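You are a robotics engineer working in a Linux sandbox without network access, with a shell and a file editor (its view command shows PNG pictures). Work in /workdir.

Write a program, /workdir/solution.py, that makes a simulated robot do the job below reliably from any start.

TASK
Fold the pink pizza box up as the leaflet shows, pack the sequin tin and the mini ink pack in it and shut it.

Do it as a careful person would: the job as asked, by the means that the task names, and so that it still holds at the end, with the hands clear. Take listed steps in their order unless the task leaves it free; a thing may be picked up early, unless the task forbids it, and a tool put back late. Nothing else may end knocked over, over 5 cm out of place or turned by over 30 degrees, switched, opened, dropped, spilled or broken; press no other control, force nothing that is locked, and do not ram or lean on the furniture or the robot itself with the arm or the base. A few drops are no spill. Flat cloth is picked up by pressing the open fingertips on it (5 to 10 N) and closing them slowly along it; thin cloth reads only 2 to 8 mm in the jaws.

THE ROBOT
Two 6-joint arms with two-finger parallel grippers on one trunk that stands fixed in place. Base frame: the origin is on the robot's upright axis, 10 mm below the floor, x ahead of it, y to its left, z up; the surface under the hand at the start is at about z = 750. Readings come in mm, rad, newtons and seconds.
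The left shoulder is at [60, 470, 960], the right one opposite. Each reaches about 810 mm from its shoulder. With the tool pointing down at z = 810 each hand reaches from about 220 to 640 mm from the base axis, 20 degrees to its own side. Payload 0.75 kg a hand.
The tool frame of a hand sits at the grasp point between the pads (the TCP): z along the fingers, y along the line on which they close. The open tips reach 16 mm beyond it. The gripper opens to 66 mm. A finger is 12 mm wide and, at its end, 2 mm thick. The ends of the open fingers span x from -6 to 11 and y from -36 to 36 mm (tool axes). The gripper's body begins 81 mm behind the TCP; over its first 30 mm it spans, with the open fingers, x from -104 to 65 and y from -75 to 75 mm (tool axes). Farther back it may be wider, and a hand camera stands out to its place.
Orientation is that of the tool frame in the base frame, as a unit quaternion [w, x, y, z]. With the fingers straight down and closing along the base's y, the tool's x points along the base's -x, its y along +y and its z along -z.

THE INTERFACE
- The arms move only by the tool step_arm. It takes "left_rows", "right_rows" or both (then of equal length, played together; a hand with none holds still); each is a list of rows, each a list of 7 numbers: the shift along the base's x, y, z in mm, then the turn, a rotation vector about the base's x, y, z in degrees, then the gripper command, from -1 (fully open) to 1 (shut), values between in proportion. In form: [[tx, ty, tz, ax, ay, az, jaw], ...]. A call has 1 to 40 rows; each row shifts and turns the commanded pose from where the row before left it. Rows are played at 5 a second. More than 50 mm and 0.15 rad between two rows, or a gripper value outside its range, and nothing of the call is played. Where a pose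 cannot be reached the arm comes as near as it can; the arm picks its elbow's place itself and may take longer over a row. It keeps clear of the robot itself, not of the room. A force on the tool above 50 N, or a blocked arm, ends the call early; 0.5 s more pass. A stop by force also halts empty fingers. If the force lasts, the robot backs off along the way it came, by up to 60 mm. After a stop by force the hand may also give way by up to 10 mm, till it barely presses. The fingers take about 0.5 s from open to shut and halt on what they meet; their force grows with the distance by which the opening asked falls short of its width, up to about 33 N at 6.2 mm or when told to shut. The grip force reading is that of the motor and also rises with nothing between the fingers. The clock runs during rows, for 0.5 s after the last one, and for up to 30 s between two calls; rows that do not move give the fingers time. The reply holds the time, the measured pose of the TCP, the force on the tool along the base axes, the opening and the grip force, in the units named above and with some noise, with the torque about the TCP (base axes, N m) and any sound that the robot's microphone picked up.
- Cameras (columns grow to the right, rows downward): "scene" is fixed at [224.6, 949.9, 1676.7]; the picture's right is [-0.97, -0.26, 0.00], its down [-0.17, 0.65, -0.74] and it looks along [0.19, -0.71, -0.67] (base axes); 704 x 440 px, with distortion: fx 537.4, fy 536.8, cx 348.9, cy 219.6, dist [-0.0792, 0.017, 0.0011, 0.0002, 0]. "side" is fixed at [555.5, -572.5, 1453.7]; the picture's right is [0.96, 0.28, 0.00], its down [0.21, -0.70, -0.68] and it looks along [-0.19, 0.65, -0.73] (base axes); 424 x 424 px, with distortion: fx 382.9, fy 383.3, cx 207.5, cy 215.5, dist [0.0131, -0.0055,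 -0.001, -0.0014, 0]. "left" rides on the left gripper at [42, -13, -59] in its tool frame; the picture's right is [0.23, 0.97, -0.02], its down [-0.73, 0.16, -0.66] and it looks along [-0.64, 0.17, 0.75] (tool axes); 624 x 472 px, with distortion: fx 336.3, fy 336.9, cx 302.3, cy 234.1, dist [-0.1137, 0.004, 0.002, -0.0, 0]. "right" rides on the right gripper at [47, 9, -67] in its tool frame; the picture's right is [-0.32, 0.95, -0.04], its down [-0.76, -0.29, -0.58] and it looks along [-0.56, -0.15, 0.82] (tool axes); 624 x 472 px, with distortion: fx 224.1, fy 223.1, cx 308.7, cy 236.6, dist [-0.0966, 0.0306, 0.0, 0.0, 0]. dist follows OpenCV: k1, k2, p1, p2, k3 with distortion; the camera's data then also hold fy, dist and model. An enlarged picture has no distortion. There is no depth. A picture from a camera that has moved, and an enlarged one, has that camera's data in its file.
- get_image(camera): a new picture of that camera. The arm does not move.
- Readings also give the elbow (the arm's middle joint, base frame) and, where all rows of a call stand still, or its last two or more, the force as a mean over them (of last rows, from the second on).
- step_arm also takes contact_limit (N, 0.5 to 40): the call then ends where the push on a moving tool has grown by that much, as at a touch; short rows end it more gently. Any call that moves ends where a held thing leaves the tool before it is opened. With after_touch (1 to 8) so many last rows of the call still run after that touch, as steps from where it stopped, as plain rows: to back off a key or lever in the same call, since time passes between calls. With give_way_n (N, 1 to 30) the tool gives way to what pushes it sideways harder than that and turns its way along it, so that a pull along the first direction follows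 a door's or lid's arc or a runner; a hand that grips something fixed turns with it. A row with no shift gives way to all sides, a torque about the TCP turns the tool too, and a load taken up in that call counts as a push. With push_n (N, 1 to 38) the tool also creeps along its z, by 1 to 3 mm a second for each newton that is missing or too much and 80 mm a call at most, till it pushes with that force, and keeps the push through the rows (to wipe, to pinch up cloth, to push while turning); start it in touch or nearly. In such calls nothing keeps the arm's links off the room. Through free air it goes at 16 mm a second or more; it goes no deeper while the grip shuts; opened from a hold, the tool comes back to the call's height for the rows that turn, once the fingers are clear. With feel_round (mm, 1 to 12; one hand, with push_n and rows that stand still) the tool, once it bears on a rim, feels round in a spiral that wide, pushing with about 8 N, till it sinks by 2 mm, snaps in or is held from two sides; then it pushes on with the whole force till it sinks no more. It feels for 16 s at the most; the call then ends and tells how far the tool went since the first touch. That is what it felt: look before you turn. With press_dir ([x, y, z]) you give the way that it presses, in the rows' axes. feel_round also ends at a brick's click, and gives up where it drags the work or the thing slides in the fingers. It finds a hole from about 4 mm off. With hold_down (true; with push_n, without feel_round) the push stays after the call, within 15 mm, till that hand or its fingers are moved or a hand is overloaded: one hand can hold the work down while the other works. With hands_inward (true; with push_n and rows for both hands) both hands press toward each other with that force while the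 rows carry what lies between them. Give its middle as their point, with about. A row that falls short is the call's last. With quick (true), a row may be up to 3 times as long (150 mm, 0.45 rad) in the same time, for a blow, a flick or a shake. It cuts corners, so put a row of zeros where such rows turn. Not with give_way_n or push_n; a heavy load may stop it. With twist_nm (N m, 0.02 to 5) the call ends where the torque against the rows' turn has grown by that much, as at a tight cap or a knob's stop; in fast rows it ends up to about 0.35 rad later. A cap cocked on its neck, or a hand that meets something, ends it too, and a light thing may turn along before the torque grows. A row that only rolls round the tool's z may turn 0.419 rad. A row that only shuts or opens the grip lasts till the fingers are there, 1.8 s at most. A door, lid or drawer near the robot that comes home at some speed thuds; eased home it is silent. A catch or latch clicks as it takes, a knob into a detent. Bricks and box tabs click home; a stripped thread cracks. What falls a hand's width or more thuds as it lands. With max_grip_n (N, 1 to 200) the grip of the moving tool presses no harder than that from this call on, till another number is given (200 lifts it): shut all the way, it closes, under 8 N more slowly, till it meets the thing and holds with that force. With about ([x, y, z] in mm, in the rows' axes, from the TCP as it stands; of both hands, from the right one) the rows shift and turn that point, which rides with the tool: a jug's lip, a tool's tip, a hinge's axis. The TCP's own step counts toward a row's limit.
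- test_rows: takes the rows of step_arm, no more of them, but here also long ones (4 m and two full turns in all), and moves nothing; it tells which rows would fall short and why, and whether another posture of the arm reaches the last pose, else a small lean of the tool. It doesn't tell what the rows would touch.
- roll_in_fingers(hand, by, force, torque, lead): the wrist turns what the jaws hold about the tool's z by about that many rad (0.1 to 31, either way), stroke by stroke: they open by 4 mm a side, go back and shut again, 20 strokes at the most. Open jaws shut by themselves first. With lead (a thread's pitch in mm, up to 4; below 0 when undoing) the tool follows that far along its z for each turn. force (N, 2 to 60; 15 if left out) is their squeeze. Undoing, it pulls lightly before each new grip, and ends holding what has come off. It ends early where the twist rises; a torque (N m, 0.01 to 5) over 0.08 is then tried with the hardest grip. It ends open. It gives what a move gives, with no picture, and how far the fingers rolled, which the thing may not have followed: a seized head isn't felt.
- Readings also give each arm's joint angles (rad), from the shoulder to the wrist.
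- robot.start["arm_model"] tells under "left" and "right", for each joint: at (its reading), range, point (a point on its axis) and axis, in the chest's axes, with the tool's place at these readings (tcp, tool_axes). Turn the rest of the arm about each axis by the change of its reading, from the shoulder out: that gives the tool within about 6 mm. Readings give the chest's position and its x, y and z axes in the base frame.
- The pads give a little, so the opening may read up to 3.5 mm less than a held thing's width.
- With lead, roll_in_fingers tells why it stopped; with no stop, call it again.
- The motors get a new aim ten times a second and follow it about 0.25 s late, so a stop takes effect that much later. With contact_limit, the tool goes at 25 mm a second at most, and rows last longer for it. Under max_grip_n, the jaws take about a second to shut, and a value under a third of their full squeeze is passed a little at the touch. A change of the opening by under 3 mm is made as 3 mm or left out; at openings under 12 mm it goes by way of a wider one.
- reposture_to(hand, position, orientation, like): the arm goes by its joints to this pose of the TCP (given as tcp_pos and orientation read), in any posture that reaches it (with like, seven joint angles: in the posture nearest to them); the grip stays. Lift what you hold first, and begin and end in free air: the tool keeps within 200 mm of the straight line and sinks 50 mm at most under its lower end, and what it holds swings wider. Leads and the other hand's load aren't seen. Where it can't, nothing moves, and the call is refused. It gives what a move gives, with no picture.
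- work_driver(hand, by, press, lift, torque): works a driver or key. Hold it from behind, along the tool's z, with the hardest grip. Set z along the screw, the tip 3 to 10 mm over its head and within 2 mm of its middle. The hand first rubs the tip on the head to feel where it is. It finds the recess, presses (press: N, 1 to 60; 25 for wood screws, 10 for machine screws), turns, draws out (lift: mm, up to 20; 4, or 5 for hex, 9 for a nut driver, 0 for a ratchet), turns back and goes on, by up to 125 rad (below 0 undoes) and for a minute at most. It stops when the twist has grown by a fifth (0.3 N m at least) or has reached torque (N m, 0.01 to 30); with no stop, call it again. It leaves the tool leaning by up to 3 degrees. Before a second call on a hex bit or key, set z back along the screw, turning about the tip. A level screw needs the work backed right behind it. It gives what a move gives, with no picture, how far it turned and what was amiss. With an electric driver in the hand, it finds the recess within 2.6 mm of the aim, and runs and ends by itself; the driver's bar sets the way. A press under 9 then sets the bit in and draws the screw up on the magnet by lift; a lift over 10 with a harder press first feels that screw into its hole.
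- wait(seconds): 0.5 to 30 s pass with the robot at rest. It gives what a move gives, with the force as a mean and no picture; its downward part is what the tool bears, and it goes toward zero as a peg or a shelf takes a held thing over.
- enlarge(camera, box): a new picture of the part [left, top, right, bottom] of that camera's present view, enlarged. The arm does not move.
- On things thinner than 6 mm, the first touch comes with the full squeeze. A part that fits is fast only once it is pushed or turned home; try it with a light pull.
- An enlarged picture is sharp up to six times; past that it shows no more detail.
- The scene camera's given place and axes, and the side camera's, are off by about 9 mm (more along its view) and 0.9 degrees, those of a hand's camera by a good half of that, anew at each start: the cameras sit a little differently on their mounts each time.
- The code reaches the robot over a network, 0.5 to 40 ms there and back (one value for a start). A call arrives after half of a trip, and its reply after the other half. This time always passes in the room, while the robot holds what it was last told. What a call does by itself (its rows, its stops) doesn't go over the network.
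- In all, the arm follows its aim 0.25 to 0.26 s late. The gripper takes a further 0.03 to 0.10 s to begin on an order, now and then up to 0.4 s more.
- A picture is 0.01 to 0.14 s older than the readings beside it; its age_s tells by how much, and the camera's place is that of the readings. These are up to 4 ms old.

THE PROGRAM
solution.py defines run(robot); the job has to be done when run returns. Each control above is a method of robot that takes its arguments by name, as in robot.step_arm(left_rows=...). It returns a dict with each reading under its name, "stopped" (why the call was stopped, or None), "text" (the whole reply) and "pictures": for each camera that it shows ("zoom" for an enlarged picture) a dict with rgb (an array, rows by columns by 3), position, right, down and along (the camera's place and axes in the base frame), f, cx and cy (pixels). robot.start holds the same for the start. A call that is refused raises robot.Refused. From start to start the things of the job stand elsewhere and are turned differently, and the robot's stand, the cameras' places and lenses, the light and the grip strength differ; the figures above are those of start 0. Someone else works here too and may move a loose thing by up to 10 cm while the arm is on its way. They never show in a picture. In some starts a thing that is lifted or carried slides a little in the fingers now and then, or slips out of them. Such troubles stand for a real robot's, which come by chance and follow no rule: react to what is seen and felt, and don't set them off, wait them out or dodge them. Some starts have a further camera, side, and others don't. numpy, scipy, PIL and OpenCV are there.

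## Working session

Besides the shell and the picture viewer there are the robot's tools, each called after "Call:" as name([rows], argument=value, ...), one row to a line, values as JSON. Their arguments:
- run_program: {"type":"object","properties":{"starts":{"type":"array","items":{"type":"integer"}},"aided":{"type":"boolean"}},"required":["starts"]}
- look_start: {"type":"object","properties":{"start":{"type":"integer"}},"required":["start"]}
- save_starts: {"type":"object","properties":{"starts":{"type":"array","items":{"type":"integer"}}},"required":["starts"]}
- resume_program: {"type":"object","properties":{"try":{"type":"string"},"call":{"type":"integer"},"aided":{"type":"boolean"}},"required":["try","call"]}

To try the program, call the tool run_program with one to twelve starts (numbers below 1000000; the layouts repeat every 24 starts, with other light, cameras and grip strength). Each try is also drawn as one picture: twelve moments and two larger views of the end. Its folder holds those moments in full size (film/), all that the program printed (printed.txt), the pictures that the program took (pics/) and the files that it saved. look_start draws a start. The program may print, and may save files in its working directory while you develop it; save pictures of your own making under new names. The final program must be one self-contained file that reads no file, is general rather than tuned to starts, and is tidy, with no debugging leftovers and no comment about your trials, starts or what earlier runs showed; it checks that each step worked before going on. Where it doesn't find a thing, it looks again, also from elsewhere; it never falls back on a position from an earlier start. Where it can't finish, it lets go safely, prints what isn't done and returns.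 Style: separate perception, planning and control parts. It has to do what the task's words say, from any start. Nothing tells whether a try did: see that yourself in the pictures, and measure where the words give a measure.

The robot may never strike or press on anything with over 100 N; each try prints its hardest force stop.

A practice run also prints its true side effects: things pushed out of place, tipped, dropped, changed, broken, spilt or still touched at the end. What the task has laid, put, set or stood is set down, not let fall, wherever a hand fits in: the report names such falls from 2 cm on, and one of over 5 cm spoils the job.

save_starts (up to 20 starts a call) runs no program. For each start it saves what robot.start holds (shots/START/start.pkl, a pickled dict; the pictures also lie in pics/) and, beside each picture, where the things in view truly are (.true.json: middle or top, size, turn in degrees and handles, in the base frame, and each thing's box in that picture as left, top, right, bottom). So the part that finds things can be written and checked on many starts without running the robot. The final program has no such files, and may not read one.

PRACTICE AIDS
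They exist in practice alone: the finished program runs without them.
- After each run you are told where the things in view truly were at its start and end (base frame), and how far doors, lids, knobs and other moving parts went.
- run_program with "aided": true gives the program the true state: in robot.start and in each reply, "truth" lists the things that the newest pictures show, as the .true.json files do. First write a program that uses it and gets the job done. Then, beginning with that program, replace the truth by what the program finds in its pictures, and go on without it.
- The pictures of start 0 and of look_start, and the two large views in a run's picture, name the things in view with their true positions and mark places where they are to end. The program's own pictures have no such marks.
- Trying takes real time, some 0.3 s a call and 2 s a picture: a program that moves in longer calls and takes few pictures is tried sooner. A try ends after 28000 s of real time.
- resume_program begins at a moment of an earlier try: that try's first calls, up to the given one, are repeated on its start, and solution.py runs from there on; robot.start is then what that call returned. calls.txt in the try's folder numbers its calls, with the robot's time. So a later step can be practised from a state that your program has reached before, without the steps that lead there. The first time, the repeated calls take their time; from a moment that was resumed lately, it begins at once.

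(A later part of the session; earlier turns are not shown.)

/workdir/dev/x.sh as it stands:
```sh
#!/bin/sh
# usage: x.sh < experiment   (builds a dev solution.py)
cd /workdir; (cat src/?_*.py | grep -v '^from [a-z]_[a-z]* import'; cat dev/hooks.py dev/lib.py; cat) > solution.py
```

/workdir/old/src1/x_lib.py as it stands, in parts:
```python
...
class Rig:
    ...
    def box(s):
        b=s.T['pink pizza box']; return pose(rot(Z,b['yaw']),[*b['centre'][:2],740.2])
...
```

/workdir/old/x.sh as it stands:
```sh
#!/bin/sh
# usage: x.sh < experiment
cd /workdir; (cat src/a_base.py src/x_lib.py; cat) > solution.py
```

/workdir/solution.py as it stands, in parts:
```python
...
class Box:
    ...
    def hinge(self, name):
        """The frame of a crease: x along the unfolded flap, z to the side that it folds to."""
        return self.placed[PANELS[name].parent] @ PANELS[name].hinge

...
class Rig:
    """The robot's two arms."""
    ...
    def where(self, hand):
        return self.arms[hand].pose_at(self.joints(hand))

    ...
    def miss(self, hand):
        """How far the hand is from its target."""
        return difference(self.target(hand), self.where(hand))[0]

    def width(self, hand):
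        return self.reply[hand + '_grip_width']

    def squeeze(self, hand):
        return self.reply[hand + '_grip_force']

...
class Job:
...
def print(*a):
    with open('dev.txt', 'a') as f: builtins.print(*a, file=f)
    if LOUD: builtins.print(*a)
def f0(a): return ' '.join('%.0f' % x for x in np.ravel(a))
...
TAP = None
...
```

Call:
run_program(starts=[271,107,108,265,98], aided=true)

```text
start 271: the program ran to its end; ended at 1158 s after 753 calls; force stops 0; side effects: none; picture: runs/098_start271/film.png
truly, at the start (base frame, mm): pink pizza box middle [365.0, 43.0, 741.0], turned -3.0 degrees; sequin tin middle [318.0, -362.0, 756.0], turned -56.0 degrees; pink pizza box inside top [365.0, 45.0, 742.0], turned -3.0 degrees; mini ink pack middle [277.0, -282.0, 756.0], turned 89.0 degrees; pink pizza box left front ear middle [253.0, -42.0, 741.0], turned to -0.0 degrees (shut 90.0, open 0.0); pink pizza box left side middle [258.0, 50.0, 741.0], turned to -0.0 degrees (shut 90.0, open 0.0); pink pizza box front wall middle [359.0, -47.0, 741.0], turned to -0.0 degrees (shut 90.0, open 0.0); pink pizza box wall top middle [358.0, -76.0, 741.0], turned to -0.0 degrees (shut 90.0, open 0.0); pink pizza box inner wall middle [356.0, -103.0, 741.0], turned to 0.0 degrees (shut 90.0, open 0.0); pink pizza box left back ear middle [263.0, 139.0, 741.0], turned to 0.0 degrees (shut 90.0, open 0.0); pink pizza box back wall middle [370.0, 134.0, 741.0], turned to -0.0 degrees (shut 90.0, open 0.0); pink pizza box right front ear middle [466.0, -54.0, 741.0], turned to -0.0 degrees (shut 90.0, open 0.0); pink pizza box right side middle [471.0, 37.0, 741.0], turned to -0.0 degrees (shut 90.0, open 0.0); pink pizza box right back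 ear middle [476.0, 127.0, 741.0], turned to 0.0 degrees (shut 90.0, open 0.0); pink pizza box left lid wing middle [278.0, 230.0, 741.0], turned to 0.0 degrees (shut 90.0, open 0.0); pink pizza box lid middle [375.0, 221.0, 741.0], turned to 0.0 degrees (shut 90.0, open 0.0)
truly, at the end (base frame, mm): pink pizza box middle [424.0, 227.0, 741.0], turned 0.0 degrees; sequin tin middle [318.0, -362.0, 756.0], turned -56.0 degrees; pink pizza box inside top [424.0, 228.0, 742.0], turned 0.0 degrees; mini ink pack middle [277.0, -282.0, 756.0], turned 89.0 degrees; small project board middle [292.0, -316.0, 744.0], turned 12.0 degrees; pink pizza box lid middle [425.0, 405.0, 741.0], turned to -0.0 degrees (shut 90.0, open 0.0); pink pizza box right back ear middle [511.0, 316.0, 766.0], turned to 0.0 degrees (shut 90.0, open 0.0); pink pizza box left lid wing middle [328.0, 409.0, 741.0], turned to 0.5 degrees (shut 90.0, open 0.0); pink pizza box lid flap middle [426.0, 487.0, 741.0], turned to 0.6 degrees (shut 90.0, open 0.0); pink pizza box back wall middle [424.0, 318.0, 741.0], turned to 0.0 degrees (shut 90.0, open 0.0); pink pizza box right lid wing middle [522.0, 407.0, 741.0], turned to 0.0 degrees (shut 90.0, open 0.0); pink pizza box left back ear middle [318.0, 318.0, 741.0], turned to 0.2 degrees (shut 90.0, open 0.0); pink pizza box right side middle [511.0, 226.0, 766.0], turned to 77.2 degrees (shut 90.0, open 0.0); pink pizza box left side middle [317.0, 228.0, 741.0], turned to -0.0 degrees (shut 90.0, open 0.0); grey tub middle [605.0, -394.0, 780.0], turned -99.0 degrees; tea towel middle [607.0, -412.0, 767.0], its own corners [[589.0, -368.0, 745.0], [698.0, -390.0, 751.0], [709.0, -454.0, 824.0], [507.0, -512.0, 752.0]], 23% lying open
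truly, parts that move: pink pizza box left front ear turns from 90 (shut) to 0 (open) degrees: -0 at the start, -0 to 0.9 on the way, 0.8 at the end; pink pizza box left side turns from 90 (shut) to 0 (open) degrees: -0 at the start, -0 to 0.5 on the way, -0 at the end; pink pizza box front wall turns from 90 (shut) to 0 (open) degrees: -0 at the start, -0 to 0.6 on the way, 0.1 at the end; pink pizza box wall top turns from 90 (shut) to 0 (open) degrees: -0 at the start, -0 to 1.1 on the way, 1 at the end; pink pizza box inner wall turns from 90 (shut) to 0 (open) degrees: 0 at the start, 0 to 1.2 on the way, 1.1 at the end; pink pizza box left back ear turns from 90 (shut) to 0 (open) degrees: 0 at the start, 0 to 0.2 on the way, 0.2 at the end; pink pizza box back wall turns from 90 (shut) to 0 (open) degrees: -0 at the start, -1.3 to 0.1 on the way, 0 at the end; pink pizza box right front ear turns from 90 (shut) to 0 (open) degrees: -0 at the start, -0.4 to 0.1 on the way, -0.4 at the end
FAILED fold_side_walls the left side does not stay up

start 107: the program ran to its end; ended at 1694 s after 856 calls; force stops 0; side effects: none; picture: runs/098_start107/film.png
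truly, at the start (base frame, mm): pink pizza box middle [389.0, 116.0, 734.0], turned -20.0 degrees; sequin tin middle [299.0, -220.0, 750.0], turned 43.0 degrees; pink pizza box inside top [389.0, 117.0, 735.0], turned -20.0 degrees; mini ink pack middle [403.0, -251.0, 750.0], turned -15.0 degrees; pink pizza box left side middle [288.0, 152.0, 734.0], turned to -0.0 degrees (shut 90.0, open 0.0); pink pizza box left back ear middle [319.0, 237.0, 734.0], turned to 0.0 degrees (shut 90.0, open 0.0); pink pizza box left front ear middle [257.0, 66.0, 734.0], turned to -0.0 degrees (shut 90.0, open 0.0); pink pizza box back wall middle [419.0, 201.0, 734.0], turned to -0.0 degrees (shut 90.0, open 0.0); pink pizza box front wall middle [358.0, 30.0, 734.0], turned to -0.0 degrees (shut 90.0, open 0.0); pink pizza box wall top middle [348.0, 4.0, 734.0], turned to -0.0 degrees (shut 90.0, open 0.0); small project board middle [349.0, -252.0, 737.0], turned -116.0 degrees; pink pizza box inner wall middle [339.0, -23.0, 734.0], turned to 0.0 degrees (shut 90.0, open 0.0); pink pizza box left lid wing middle [359.0, 319.0, 734.0], turned to 0.0 degrees (shut 90.0, open 0.0); pink pizza box right side middle [489.0, 79.0, 734.0], turned to -0.0 degrees (shut 90.0, open 0.0); pink pizza box lid middle [449.0, 283.0, 734.0], turned to 0.0 degrees (shut 90.0, open 0.0); pink pizza box right back ear middle [520.0, 164.0, 734.0], turned to 0.0 degrees (shut 90.0, open 0.0)
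truly, at the end (base frame, mm): pink pizza box middle [381.0, 91.0, 734.0], turned -5.0 degrees; sequin tin middle [411.0, 91.0, 744.0], turned 38.0 degrees; pink pizza box inside top [381.0, 92.0, 735.0], turned -5.0 degrees; mini ink pack middle [349.0, 98.0, 744.0], turned -95.0 degrees; small project board middle [349.0, -252.0, 737.0], turned -116.0 degrees; pink pizza box left back ear middle [333.0, 158.0, 760.0], turned to 89.5 degrees (shut 90.0, open 0.0); pink pizza box back wall middle [386.0, 156.0, 760.0], turned to 87.8 degrees (shut 90.0, open 0.0); pink pizza box lid middle [381.0, 96.0, 783.0], turned to 95.0 degrees (shut 90.0, open 0.0); pink pizza box right back ear middle [439.0, 149.0, 760.0], turned to 89.5 degrees (shut 90.0, open 0.0); pink pizza box wall top middle [376.0, 28.0, 786.0], turned to 94.7 degrees (shut 90.0, open 0.0); pink pizza box left lid wing middle [304.0, 100.0, 763.0], turned to 90.2 degrees (shut 90.0, open 0.0); pink pizza box left side middle [300.0, 98.0, 760.0], turned to 89.7 degrees (shut 90.0, open 0.0); pink pizza box front wall middle [375.0, 26.0, 760.0], turned to 89.5 degrees (shut 90.0, open 0.0); pink pizza box left front ear middle [324.0, 33.0, 760.0], turned to 89.6 degrees (shut 90.0, open 0.0); pink pizza box inner wall middle [376.0, 31.0, 760.0], turned to 84.5 degrees (shut 90.0, open 0.0); grey tub middle [621.0, -311.0, 773.0], turned -97.0 degrees
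truly, parts that move: pink pizza box left side turns from 90 (shut) to 0 (open) degrees: -0 at the start, -0 to 135.6 on the way, 89.7 at the end; pink pizza box left back ear turns from 90 (shut) to 0 (open) degrees: 0 at the start, -0.1 to 146.2 on the way, 89.5 at the end; pink pizza box left front ear turns from 90 (shut) to 0 (open) degrees: -0 at the start, -0 to 146.7 on the way, 89.6 at the end; pink pizza box back wall turns from 90 (shut) to 0 (open) degrees: -0 at the start, -1.3 to 90.6 on the way, 87.8 at the end; pink pizza box front wall turns from 90 (shut) to 0 (open) degrees: -0 at the start, -2 to 90.5 on the way, 89.5 at the end; pink pizza box wall top turns from 90 (shut) to 0 (open) degrees: -0 at the start, -4.5 to 96 on the way, 94.7 at the end; pink pizza box inner wall turns from 90 (shut) to 0 (open) degrees: 0 at the start, -3.7 to 125.2 on the way, 84.5 at the end; pink pizza box left lid wing turns from 90 (shut) to 0 (open) degrees: 0 at the start, 0 to 151.5 on the way, 90.2 at the end
DONE

start 108: the program ran to its end; ended at 1540 s after 751 calls; force stops 0; side effects: none; picture: runs/098_start108/film.png
truly, at the start (base frame, mm): pink pizza box middle [423.0, 35.0, 745.0], turned 17.0 degrees; sequin tin middle [403.0, -241.0, 760.0], turned -143.0 degrees; pink pizza box inside top [423.0, 36.0, 746.0], turned 17.0 degrees; mini ink pack middle [312.0, -253.0, 761.0], turned 52.0 degrees; small project board middle [362.0, -254.0, 748.0], turned 74.0 degrees; pink pizza box left back ear middle [294.0, 90.0, 745.0], turned to 0.0 degrees (shut 90.0, open 0.0); pink pizza box left side middle [321.0, 4.0, 745.0], turned to -0.0 degrees (shut 90.0, open 0.0); pink pizza box left lid wing middle [277.0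, 180.0, 745.0], turned to 0.0 degrees (shut 90.0, open 0.0); pink pizza box inner wall middle [466.0, -105.0, 745.0], turned to 0.0 degrees (shut 90.0, open 0.0); pink pizza box back wall middle [396.0, 122.0, 745.0], turned to -0.0 degrees (shut 90.0, open 0.0); pink pizza box wall top middle [458.0, -79.0, 745.0], turned to 0.0 degrees (shut 90.0, open 0.0); pink pizza box left front ear middle [348.0, -84.0, 745.0], turned to -0.0 degrees (shut 90.0, open 0.0); pink pizza box lid middle [371.0, 205.0, 745.0], turned to -0.0 degrees (shut 90.0, open 0.0); pink pizza box front wall middle [450.0, -52.0, 745.0], turned to -0.0 degrees (shut 90.0, open 0.0); pink pizza box lid flap middle [346.0, 284.0, 745.0], turned to 0.0 degrees (shut 90.0, open 0.0); pink pizza box right back ear middle [498.0, 153.0, 745.0], turned to 0.0 degrees (shut 90.0, open 0.0)
truly, at the end (base frame, mm): pink pizza box middle [375.0, 131.0, 745.0], turned -14.0 degrees; sequin tin middle [403.0, 129.0, 754.0], turned -138.0 degrees; pink pizza box inside top [375.0, 132.0, 746.0], turned -14.0 degrees; mini ink pack middle [345.0, 148.0, 755.0], turned -103.0 degrees; small project board middle [362.0, -254.0, 748.0], turned 74.0 degrees; pink pizza box left back ear middle [339.0, 204.0, 771.0], turned to 89.5 degrees (shut 90.0, open 0.0); pink pizza box back wall middle [391.0, 194.0, 771.0], turned to 87.8 degrees (shut 90.0, open 0.0); pink pizza box lid middle [376.0, 136.0, 794.0], turned to 95.0 degrees (shut 90.0, open 0.0); pink pizza box right back ear middle [442.0, 178.0, 770.0], turned to 89.5 degrees (shut 90.0, open 0.0); pink pizza box left lid wing middle [300.0, 153.0, 774.0], turned to 89.2 degrees (shut 90.0, open 0.0); pink pizza box left side middle [296.0, 151.0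, 771.0], turned to 89.8 degrees (shut 90.0, open 0.0); pink pizza box right lid wing middle [450.0, 114.0, 774.0], turned to 90.8 degrees (shut 90.0, open 0.0); pink pizza box wall top middle [359.0, 70.0, 797.0], turned to 95.9 degrees (shut 90.0, open 0.0); pink pizza box right side middle [453.0, 111.0, 771.0], turned to 90.6 degrees (shut 90.0, open 0.0); pink pizza box right front ear middle [409.0, 57.0, 770.0], turned to 89.6 degrees (shut 90.0, open 0.0); pink pizza box front wall middle [359.0, 68.0, 771.0], turned to 89.5 degrees (shut 90.0, open 0.0)
truly, parts that move: pink pizza box left back ear turns from 90 (shut) to 0 (open) degrees: 0 at the start, -0.3 to 148.1 on the way, 89.5 at the end; pink pizza box left side turns from 90 (shut) to 0 (open) degrees: -0 at the start, -0 to 136.2 on the way, 89.8 at the end; pink pizza box left lid wing turns from 90 (shut) to 0 (open) degrees: 0 at the start, 0 to 151.3 on the way, 89.2 at the end; pink pizza box inner wall turns from 90 (shut) to 0 (open) degrees: 0 at the start, -6 to 125.6 on the way, 83.3 at the end; pink pizza box back wall turns from 90 (shut) to 0 (open) degrees: -0 at the start, -0.3 to 90.5 on the way, 87.8 at the end; pink pizza box wall top turns from 90 (shut) to 0 (open) degrees: 0 at the start, -4.6 to 97 on the way, 95.9 at the end; pink pizza box left front ear turns from 90 (shut) to 0 (open) degrees: -0 at the start, -0.3 to 150.1 on the way, 89.6 at the end; pink pizza box lid turns from 90 (shut) to 0 (open) degrees: -0 at the start, -7.8 to 95 on the way, 95 at the end
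DONE

start 265: the program ran to its end; ended at 1740 s after 887 calls; force stops 0; side effects: none; picture: runs/098_start265/film.png
truly, at the start (base frame, mm): pink pizza box middle [386.0, 236.0, 748.0], turned 30.0 degrees; sequin tin middle [458.0, -25.0, 764.0], turned 148.0 degrees; pink pizza box inside top [386.0, 237.0, 749.0], turned 30.0 degrees; mini ink pack middle [357.0, -21.0, 765.0], turned 96.0 degrees; small project board middle [395.0, -15.0, 752.0], turned 92.0 degrees; pizza box leaflet middle [625.0, 348.0, 880.0], turned -79.0 degrees; pink pizza box right back ear middle [433.0, 367.0, 748.0], turned to -0.0 degrees (shut 90.0, open 0.0); pink pizza box left front ear middle [340.0, 103.0, 748.0], turned to -0.0 degrees (shut 90.0, open 0.0); pink pizza box right side middle [479.0, 290.0, 748.0], turned to -0.0 degrees (shut 90.0, open 0.0); pink pizza box right lid wing middle [379.0, 441.0, 748.0], turned to -0.0 degrees (shut 90.0, open 0.0); pink pizza box back wall middle [340.0, 314.0, 748.0], turned to 0.0 degrees (shut 90.0, open 0.0); pink pizza box lid middle [297.0, 389.0, 748.0], turned to -0.0 degrees (shut 90.0, open 0.0); pink pizza box inner wall middle [460.0, 109.0, 748.0], turned to -0.0 degrees (shut 90.0, open 0.0); pink pizza box wall top middle [446.0, 133.0, 748.0], turned to -0.0 degrees (shut 90.0, open 0.0); pink pizza box right front ear middle [524.0, 210.0, 748.0], turned to -0.0 degrees (shut 90.0, open 0.0); pink pizza box front wall middle [432.0, 157.0, 748.0], turned to 0.0 degrees (shut 90.0, open 0.0)
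truly, at the end (base frame, mm): pink pizza box middle [296.0, 155.0, 748.0], turned -3.0 degrees; sequin tin middle [326.0, 155.0, 757.0], turned 146.0 degrees; pink pizza box inside top [296.0, 156.0, 749.0], turned -3.0 degrees; mini ink pack middle [263.0, 157.0, 757.0], turned 87.0 degrees; purple dotty washi roll middle [410.0, -336.0, 754.0], turned -27.0 degrees; teal dotty washi roll middle [508.0, -385.0, 754.0], turned -120.0 degrees; pink pizza box right back ear middle [353.0, 214.0, 774.0], turned to 89.5 degrees (shut 90.0, open 0.0); small project board middle [394.0, -17.0, 751.0], turned 91.0 degrees; pink pizza box back wall middle [299.0, 220.0, 774.0], turned to 87.8 degrees (shut 90.0, open 0.0); pink pizza box lid middle [296.0, 160.0, 797.0], turned to 95.0 degrees (shut 90.0, open 0.0); pizza box leaflet middle [627.0, 349.0, 880.0], turned -78.0 degrees; pink pizza box left back ear middle [246.0, 220.0, 774.0], turned to 89.5 degrees (shut 90.0, open 0.0); pink pizza box right lid wing middle [374.0, 154.0, 777.0], turned to 89.4 degrees (shut 90.0, open 0.0); pink pizza box right side middle [377.0, 151.0, 774.0], turned to 89.8 degrees (shut 90.0, open 0.0); keeper bar middle [609.0, -354.0, 752.0], turned -72.0 degrees; orange dotty washi roll middle [543.0, -472.0, 754.0], turned 162.0 degrees
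truly, parts that move: pink pizza box right back ear turns from 90 (shut) to 0 (open) degrees: -0 at the start, -0.1 to 145.2 on the way, 89.5 at the end; pink pizza box left front ear turns from 90 (shut) to 0 (open) degrees: -0 at the start, -1 to 144.9 on the way, 89.6 at the end; pink pizza box right side turns from 90 (shut) to 0 (open) degrees: -0 at the start, -0 to 136.1 on the way, 89.8 at the end; pink pizza box right lid wing turns from 90 (shut) to 0 (open) degrees: -0 at the start, -0 to 152.5 on the way, 89.4 at the end; pink pizza box back wall turns from 90 (shut) to 0 (open) degrees: 0 at the start, -0.9 to 90.6 on the way, 87.8 at the end; pink pizza box lid turns from 90 (shut) to 0 (open) degrees: -0 at the start, -4.1 to 95.1 on the way, 95 at the end; pink pizza box inner wall turns from 90 (shut) to 0 (open) degrees: -0 at the start, -7.4 to 125.9 on the way, 83.6 at the end; pink pizza box wall top turns from 90 (shut) to 0 (open) degrees: -0 at the start, -4.5 to 96.9 on the way, 95.7 at the end
DONE

start 98: the program ran to its end; ended at 1429 s after 672 calls; force stops 0; side effects: none; picture: runs/098_start98/film.png
truly, at the start (base frame, mm): pink pizza box middle [452.0, 291.0, 744.0], turned 126.0 degrees; sequin tin middle [396.0, -136.0, 760.0], turned 54.0 degrees; pink pizza box inside top [451.0, 291.0, 745.0], turned 126.0 degrees; mini ink pack middle [486.0, -98.0, 760.0], turned 29.0 degrees; pink pizza box right side middle [388.0, 378.0, 744.0], turned to -0.0 degrees (shut 90.0, open 0.0); pink pizza box right front ear middle [462.0, 432.0, 744.0], turned to -0.0 degrees (shut 90.0, open 0.0); small project board middle [438.0, -127.0, 748.0], turned -51.0 degrees; pink pizza box right back ear middle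 [316.0, 324.0, 744.0], turned to 0.0 degrees (shut 90.0, open 0.0); pink pizza box front wall middle [525.0, 345.0, 744.0], turned to -0.0 degrees (shut 90.0, open 0.0); pink pizza box left lid wing middle [364.0, 106.0, 744.0], turned to 0.0 degrees (shut 90.0, open 0.0); pink pizza box back wall middle [379.0, 238.0, 744.0], turned to -0.0 degrees (shut 90.0, open 0.0); pink pizza box wall top middle [548.0, 362.0, 744.0], turned to 0.0 degrees (shut 90.0, open 0.0); pink pizza box inner wall middle [570.0, 379.0, 744.0], turned to 0.0 degrees (shut 90.0, open 0.0); pink pizza box right lid wing middle [248.0, 262.0, 744.0], turned to 0.0 degrees (shut 90.0, open 0.0); pink pizza box lid flap middle [242.0, 137.0, 744.0], turned to 0.0 degrees (shut 90.0, open 0.0); pink pizza box left back ear middle [443.0, 152.0, 744.0], turned to 0.0 degrees (shut 90.0, open 0.0)
truly, at the end (base frame, mm): pink pizza box middle [379.0, 94.0, 744.0], turned -7.0 degrees; sequin tin middle [411.0, 99.0, 753.0], turned 55.0 degrees; pink pizza box inside top [379.0, 95.0, 745.0], turned -7.0 degrees; mini ink pack middle [347.0, 99.0, 753.0], turned 84.0 degrees; purple dotty washi roll middle [412.0, -372.0, 750.0], turned 14.0 degrees; small project board middle [437.0, -126.0, 748.0], turned -51.0 degrees; green dotty washi roll middle [474.0, -435.0, 750.0], turned -147.0 degrees; teal dotty washi roll middle [536.0, -348.0, 750.0], turned -134.0 degrees; pink pizza box left back ear middle [334.0, 162.0, 770.0], turned to 89.5 degrees (shut 90.0, open 0.0); pink pizza box back wall middle [387.0, 159.0, 770.0], turned to 87.8 degrees (shut 90.0, open 0.0); pink pizza box wall top middle [371.0, 32.0, 796.0], turned to 95.2 degrees (shut 90.0, open 0.0); pink pizza box lid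 middle [380.0, 99.0, 793.0], turned to 94.9 degrees (shut 90.0, open 0.0); orange dotty washi roll middle [554.0, -417.0, 750.0], turned 130.0 degrees; pink pizza box right back ear middle [440.0, 149.0, 770.0], turned to 89.5 degrees (shut 90.0, open 0.0); pink pizza box front wall middle [371.0, 30.0, 770.0], turned to 89.5 degrees (shut 90.0, open 0.0); pink pizza box inner wall middle [372.0, 35.0, 770.0], turned to 84.0 degrees (shut 90.0, open 0.0)
truly, parts that move: pink pizza box right side turns from 90 (shut) to 0 (open) degrees: -0 at the start, -0 to 135.5 on the way, 89.9 at the end; pink pizza box right front ear turns from 90 (shut) to 0 (open) degrees: -0 at the start, -0.3 to 147.7 on the way, 89.6 at the end; pink pizza box right back ear turns from 90 (shut) to 0 (open) degrees: 0 at the start, 0 to 150.3 on the way, 89.5 at the end; pink pizza box front wall turns from 90 (shut) to 0 (open) degrees: -0 at the start, -0.5 to 90.5 on the way, 89.5 at the end; pink pizza box left lid wing turns from 90 (shut) to 0 (open) degrees: 0 at the start, 0 to 149.2 on the way, 88.8 at the end; pink pizza box back wall turns from 90 (shut) to 0 (open) degrees: -0 at the start, -1.3 to 90.6 on the way, 87.8 at the end; pink pizza box wall top turns from 90 (shut) to 0 (open) degrees: 0 at the start, -4.1 to 96.9 on the way, 95.2 at the end; pink pizza box inner wall turns from 90 (shut) to 0 (open) degrees: 0 at the start, -5.6 to 130.3 on the way, 84 at the end
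DONE
```

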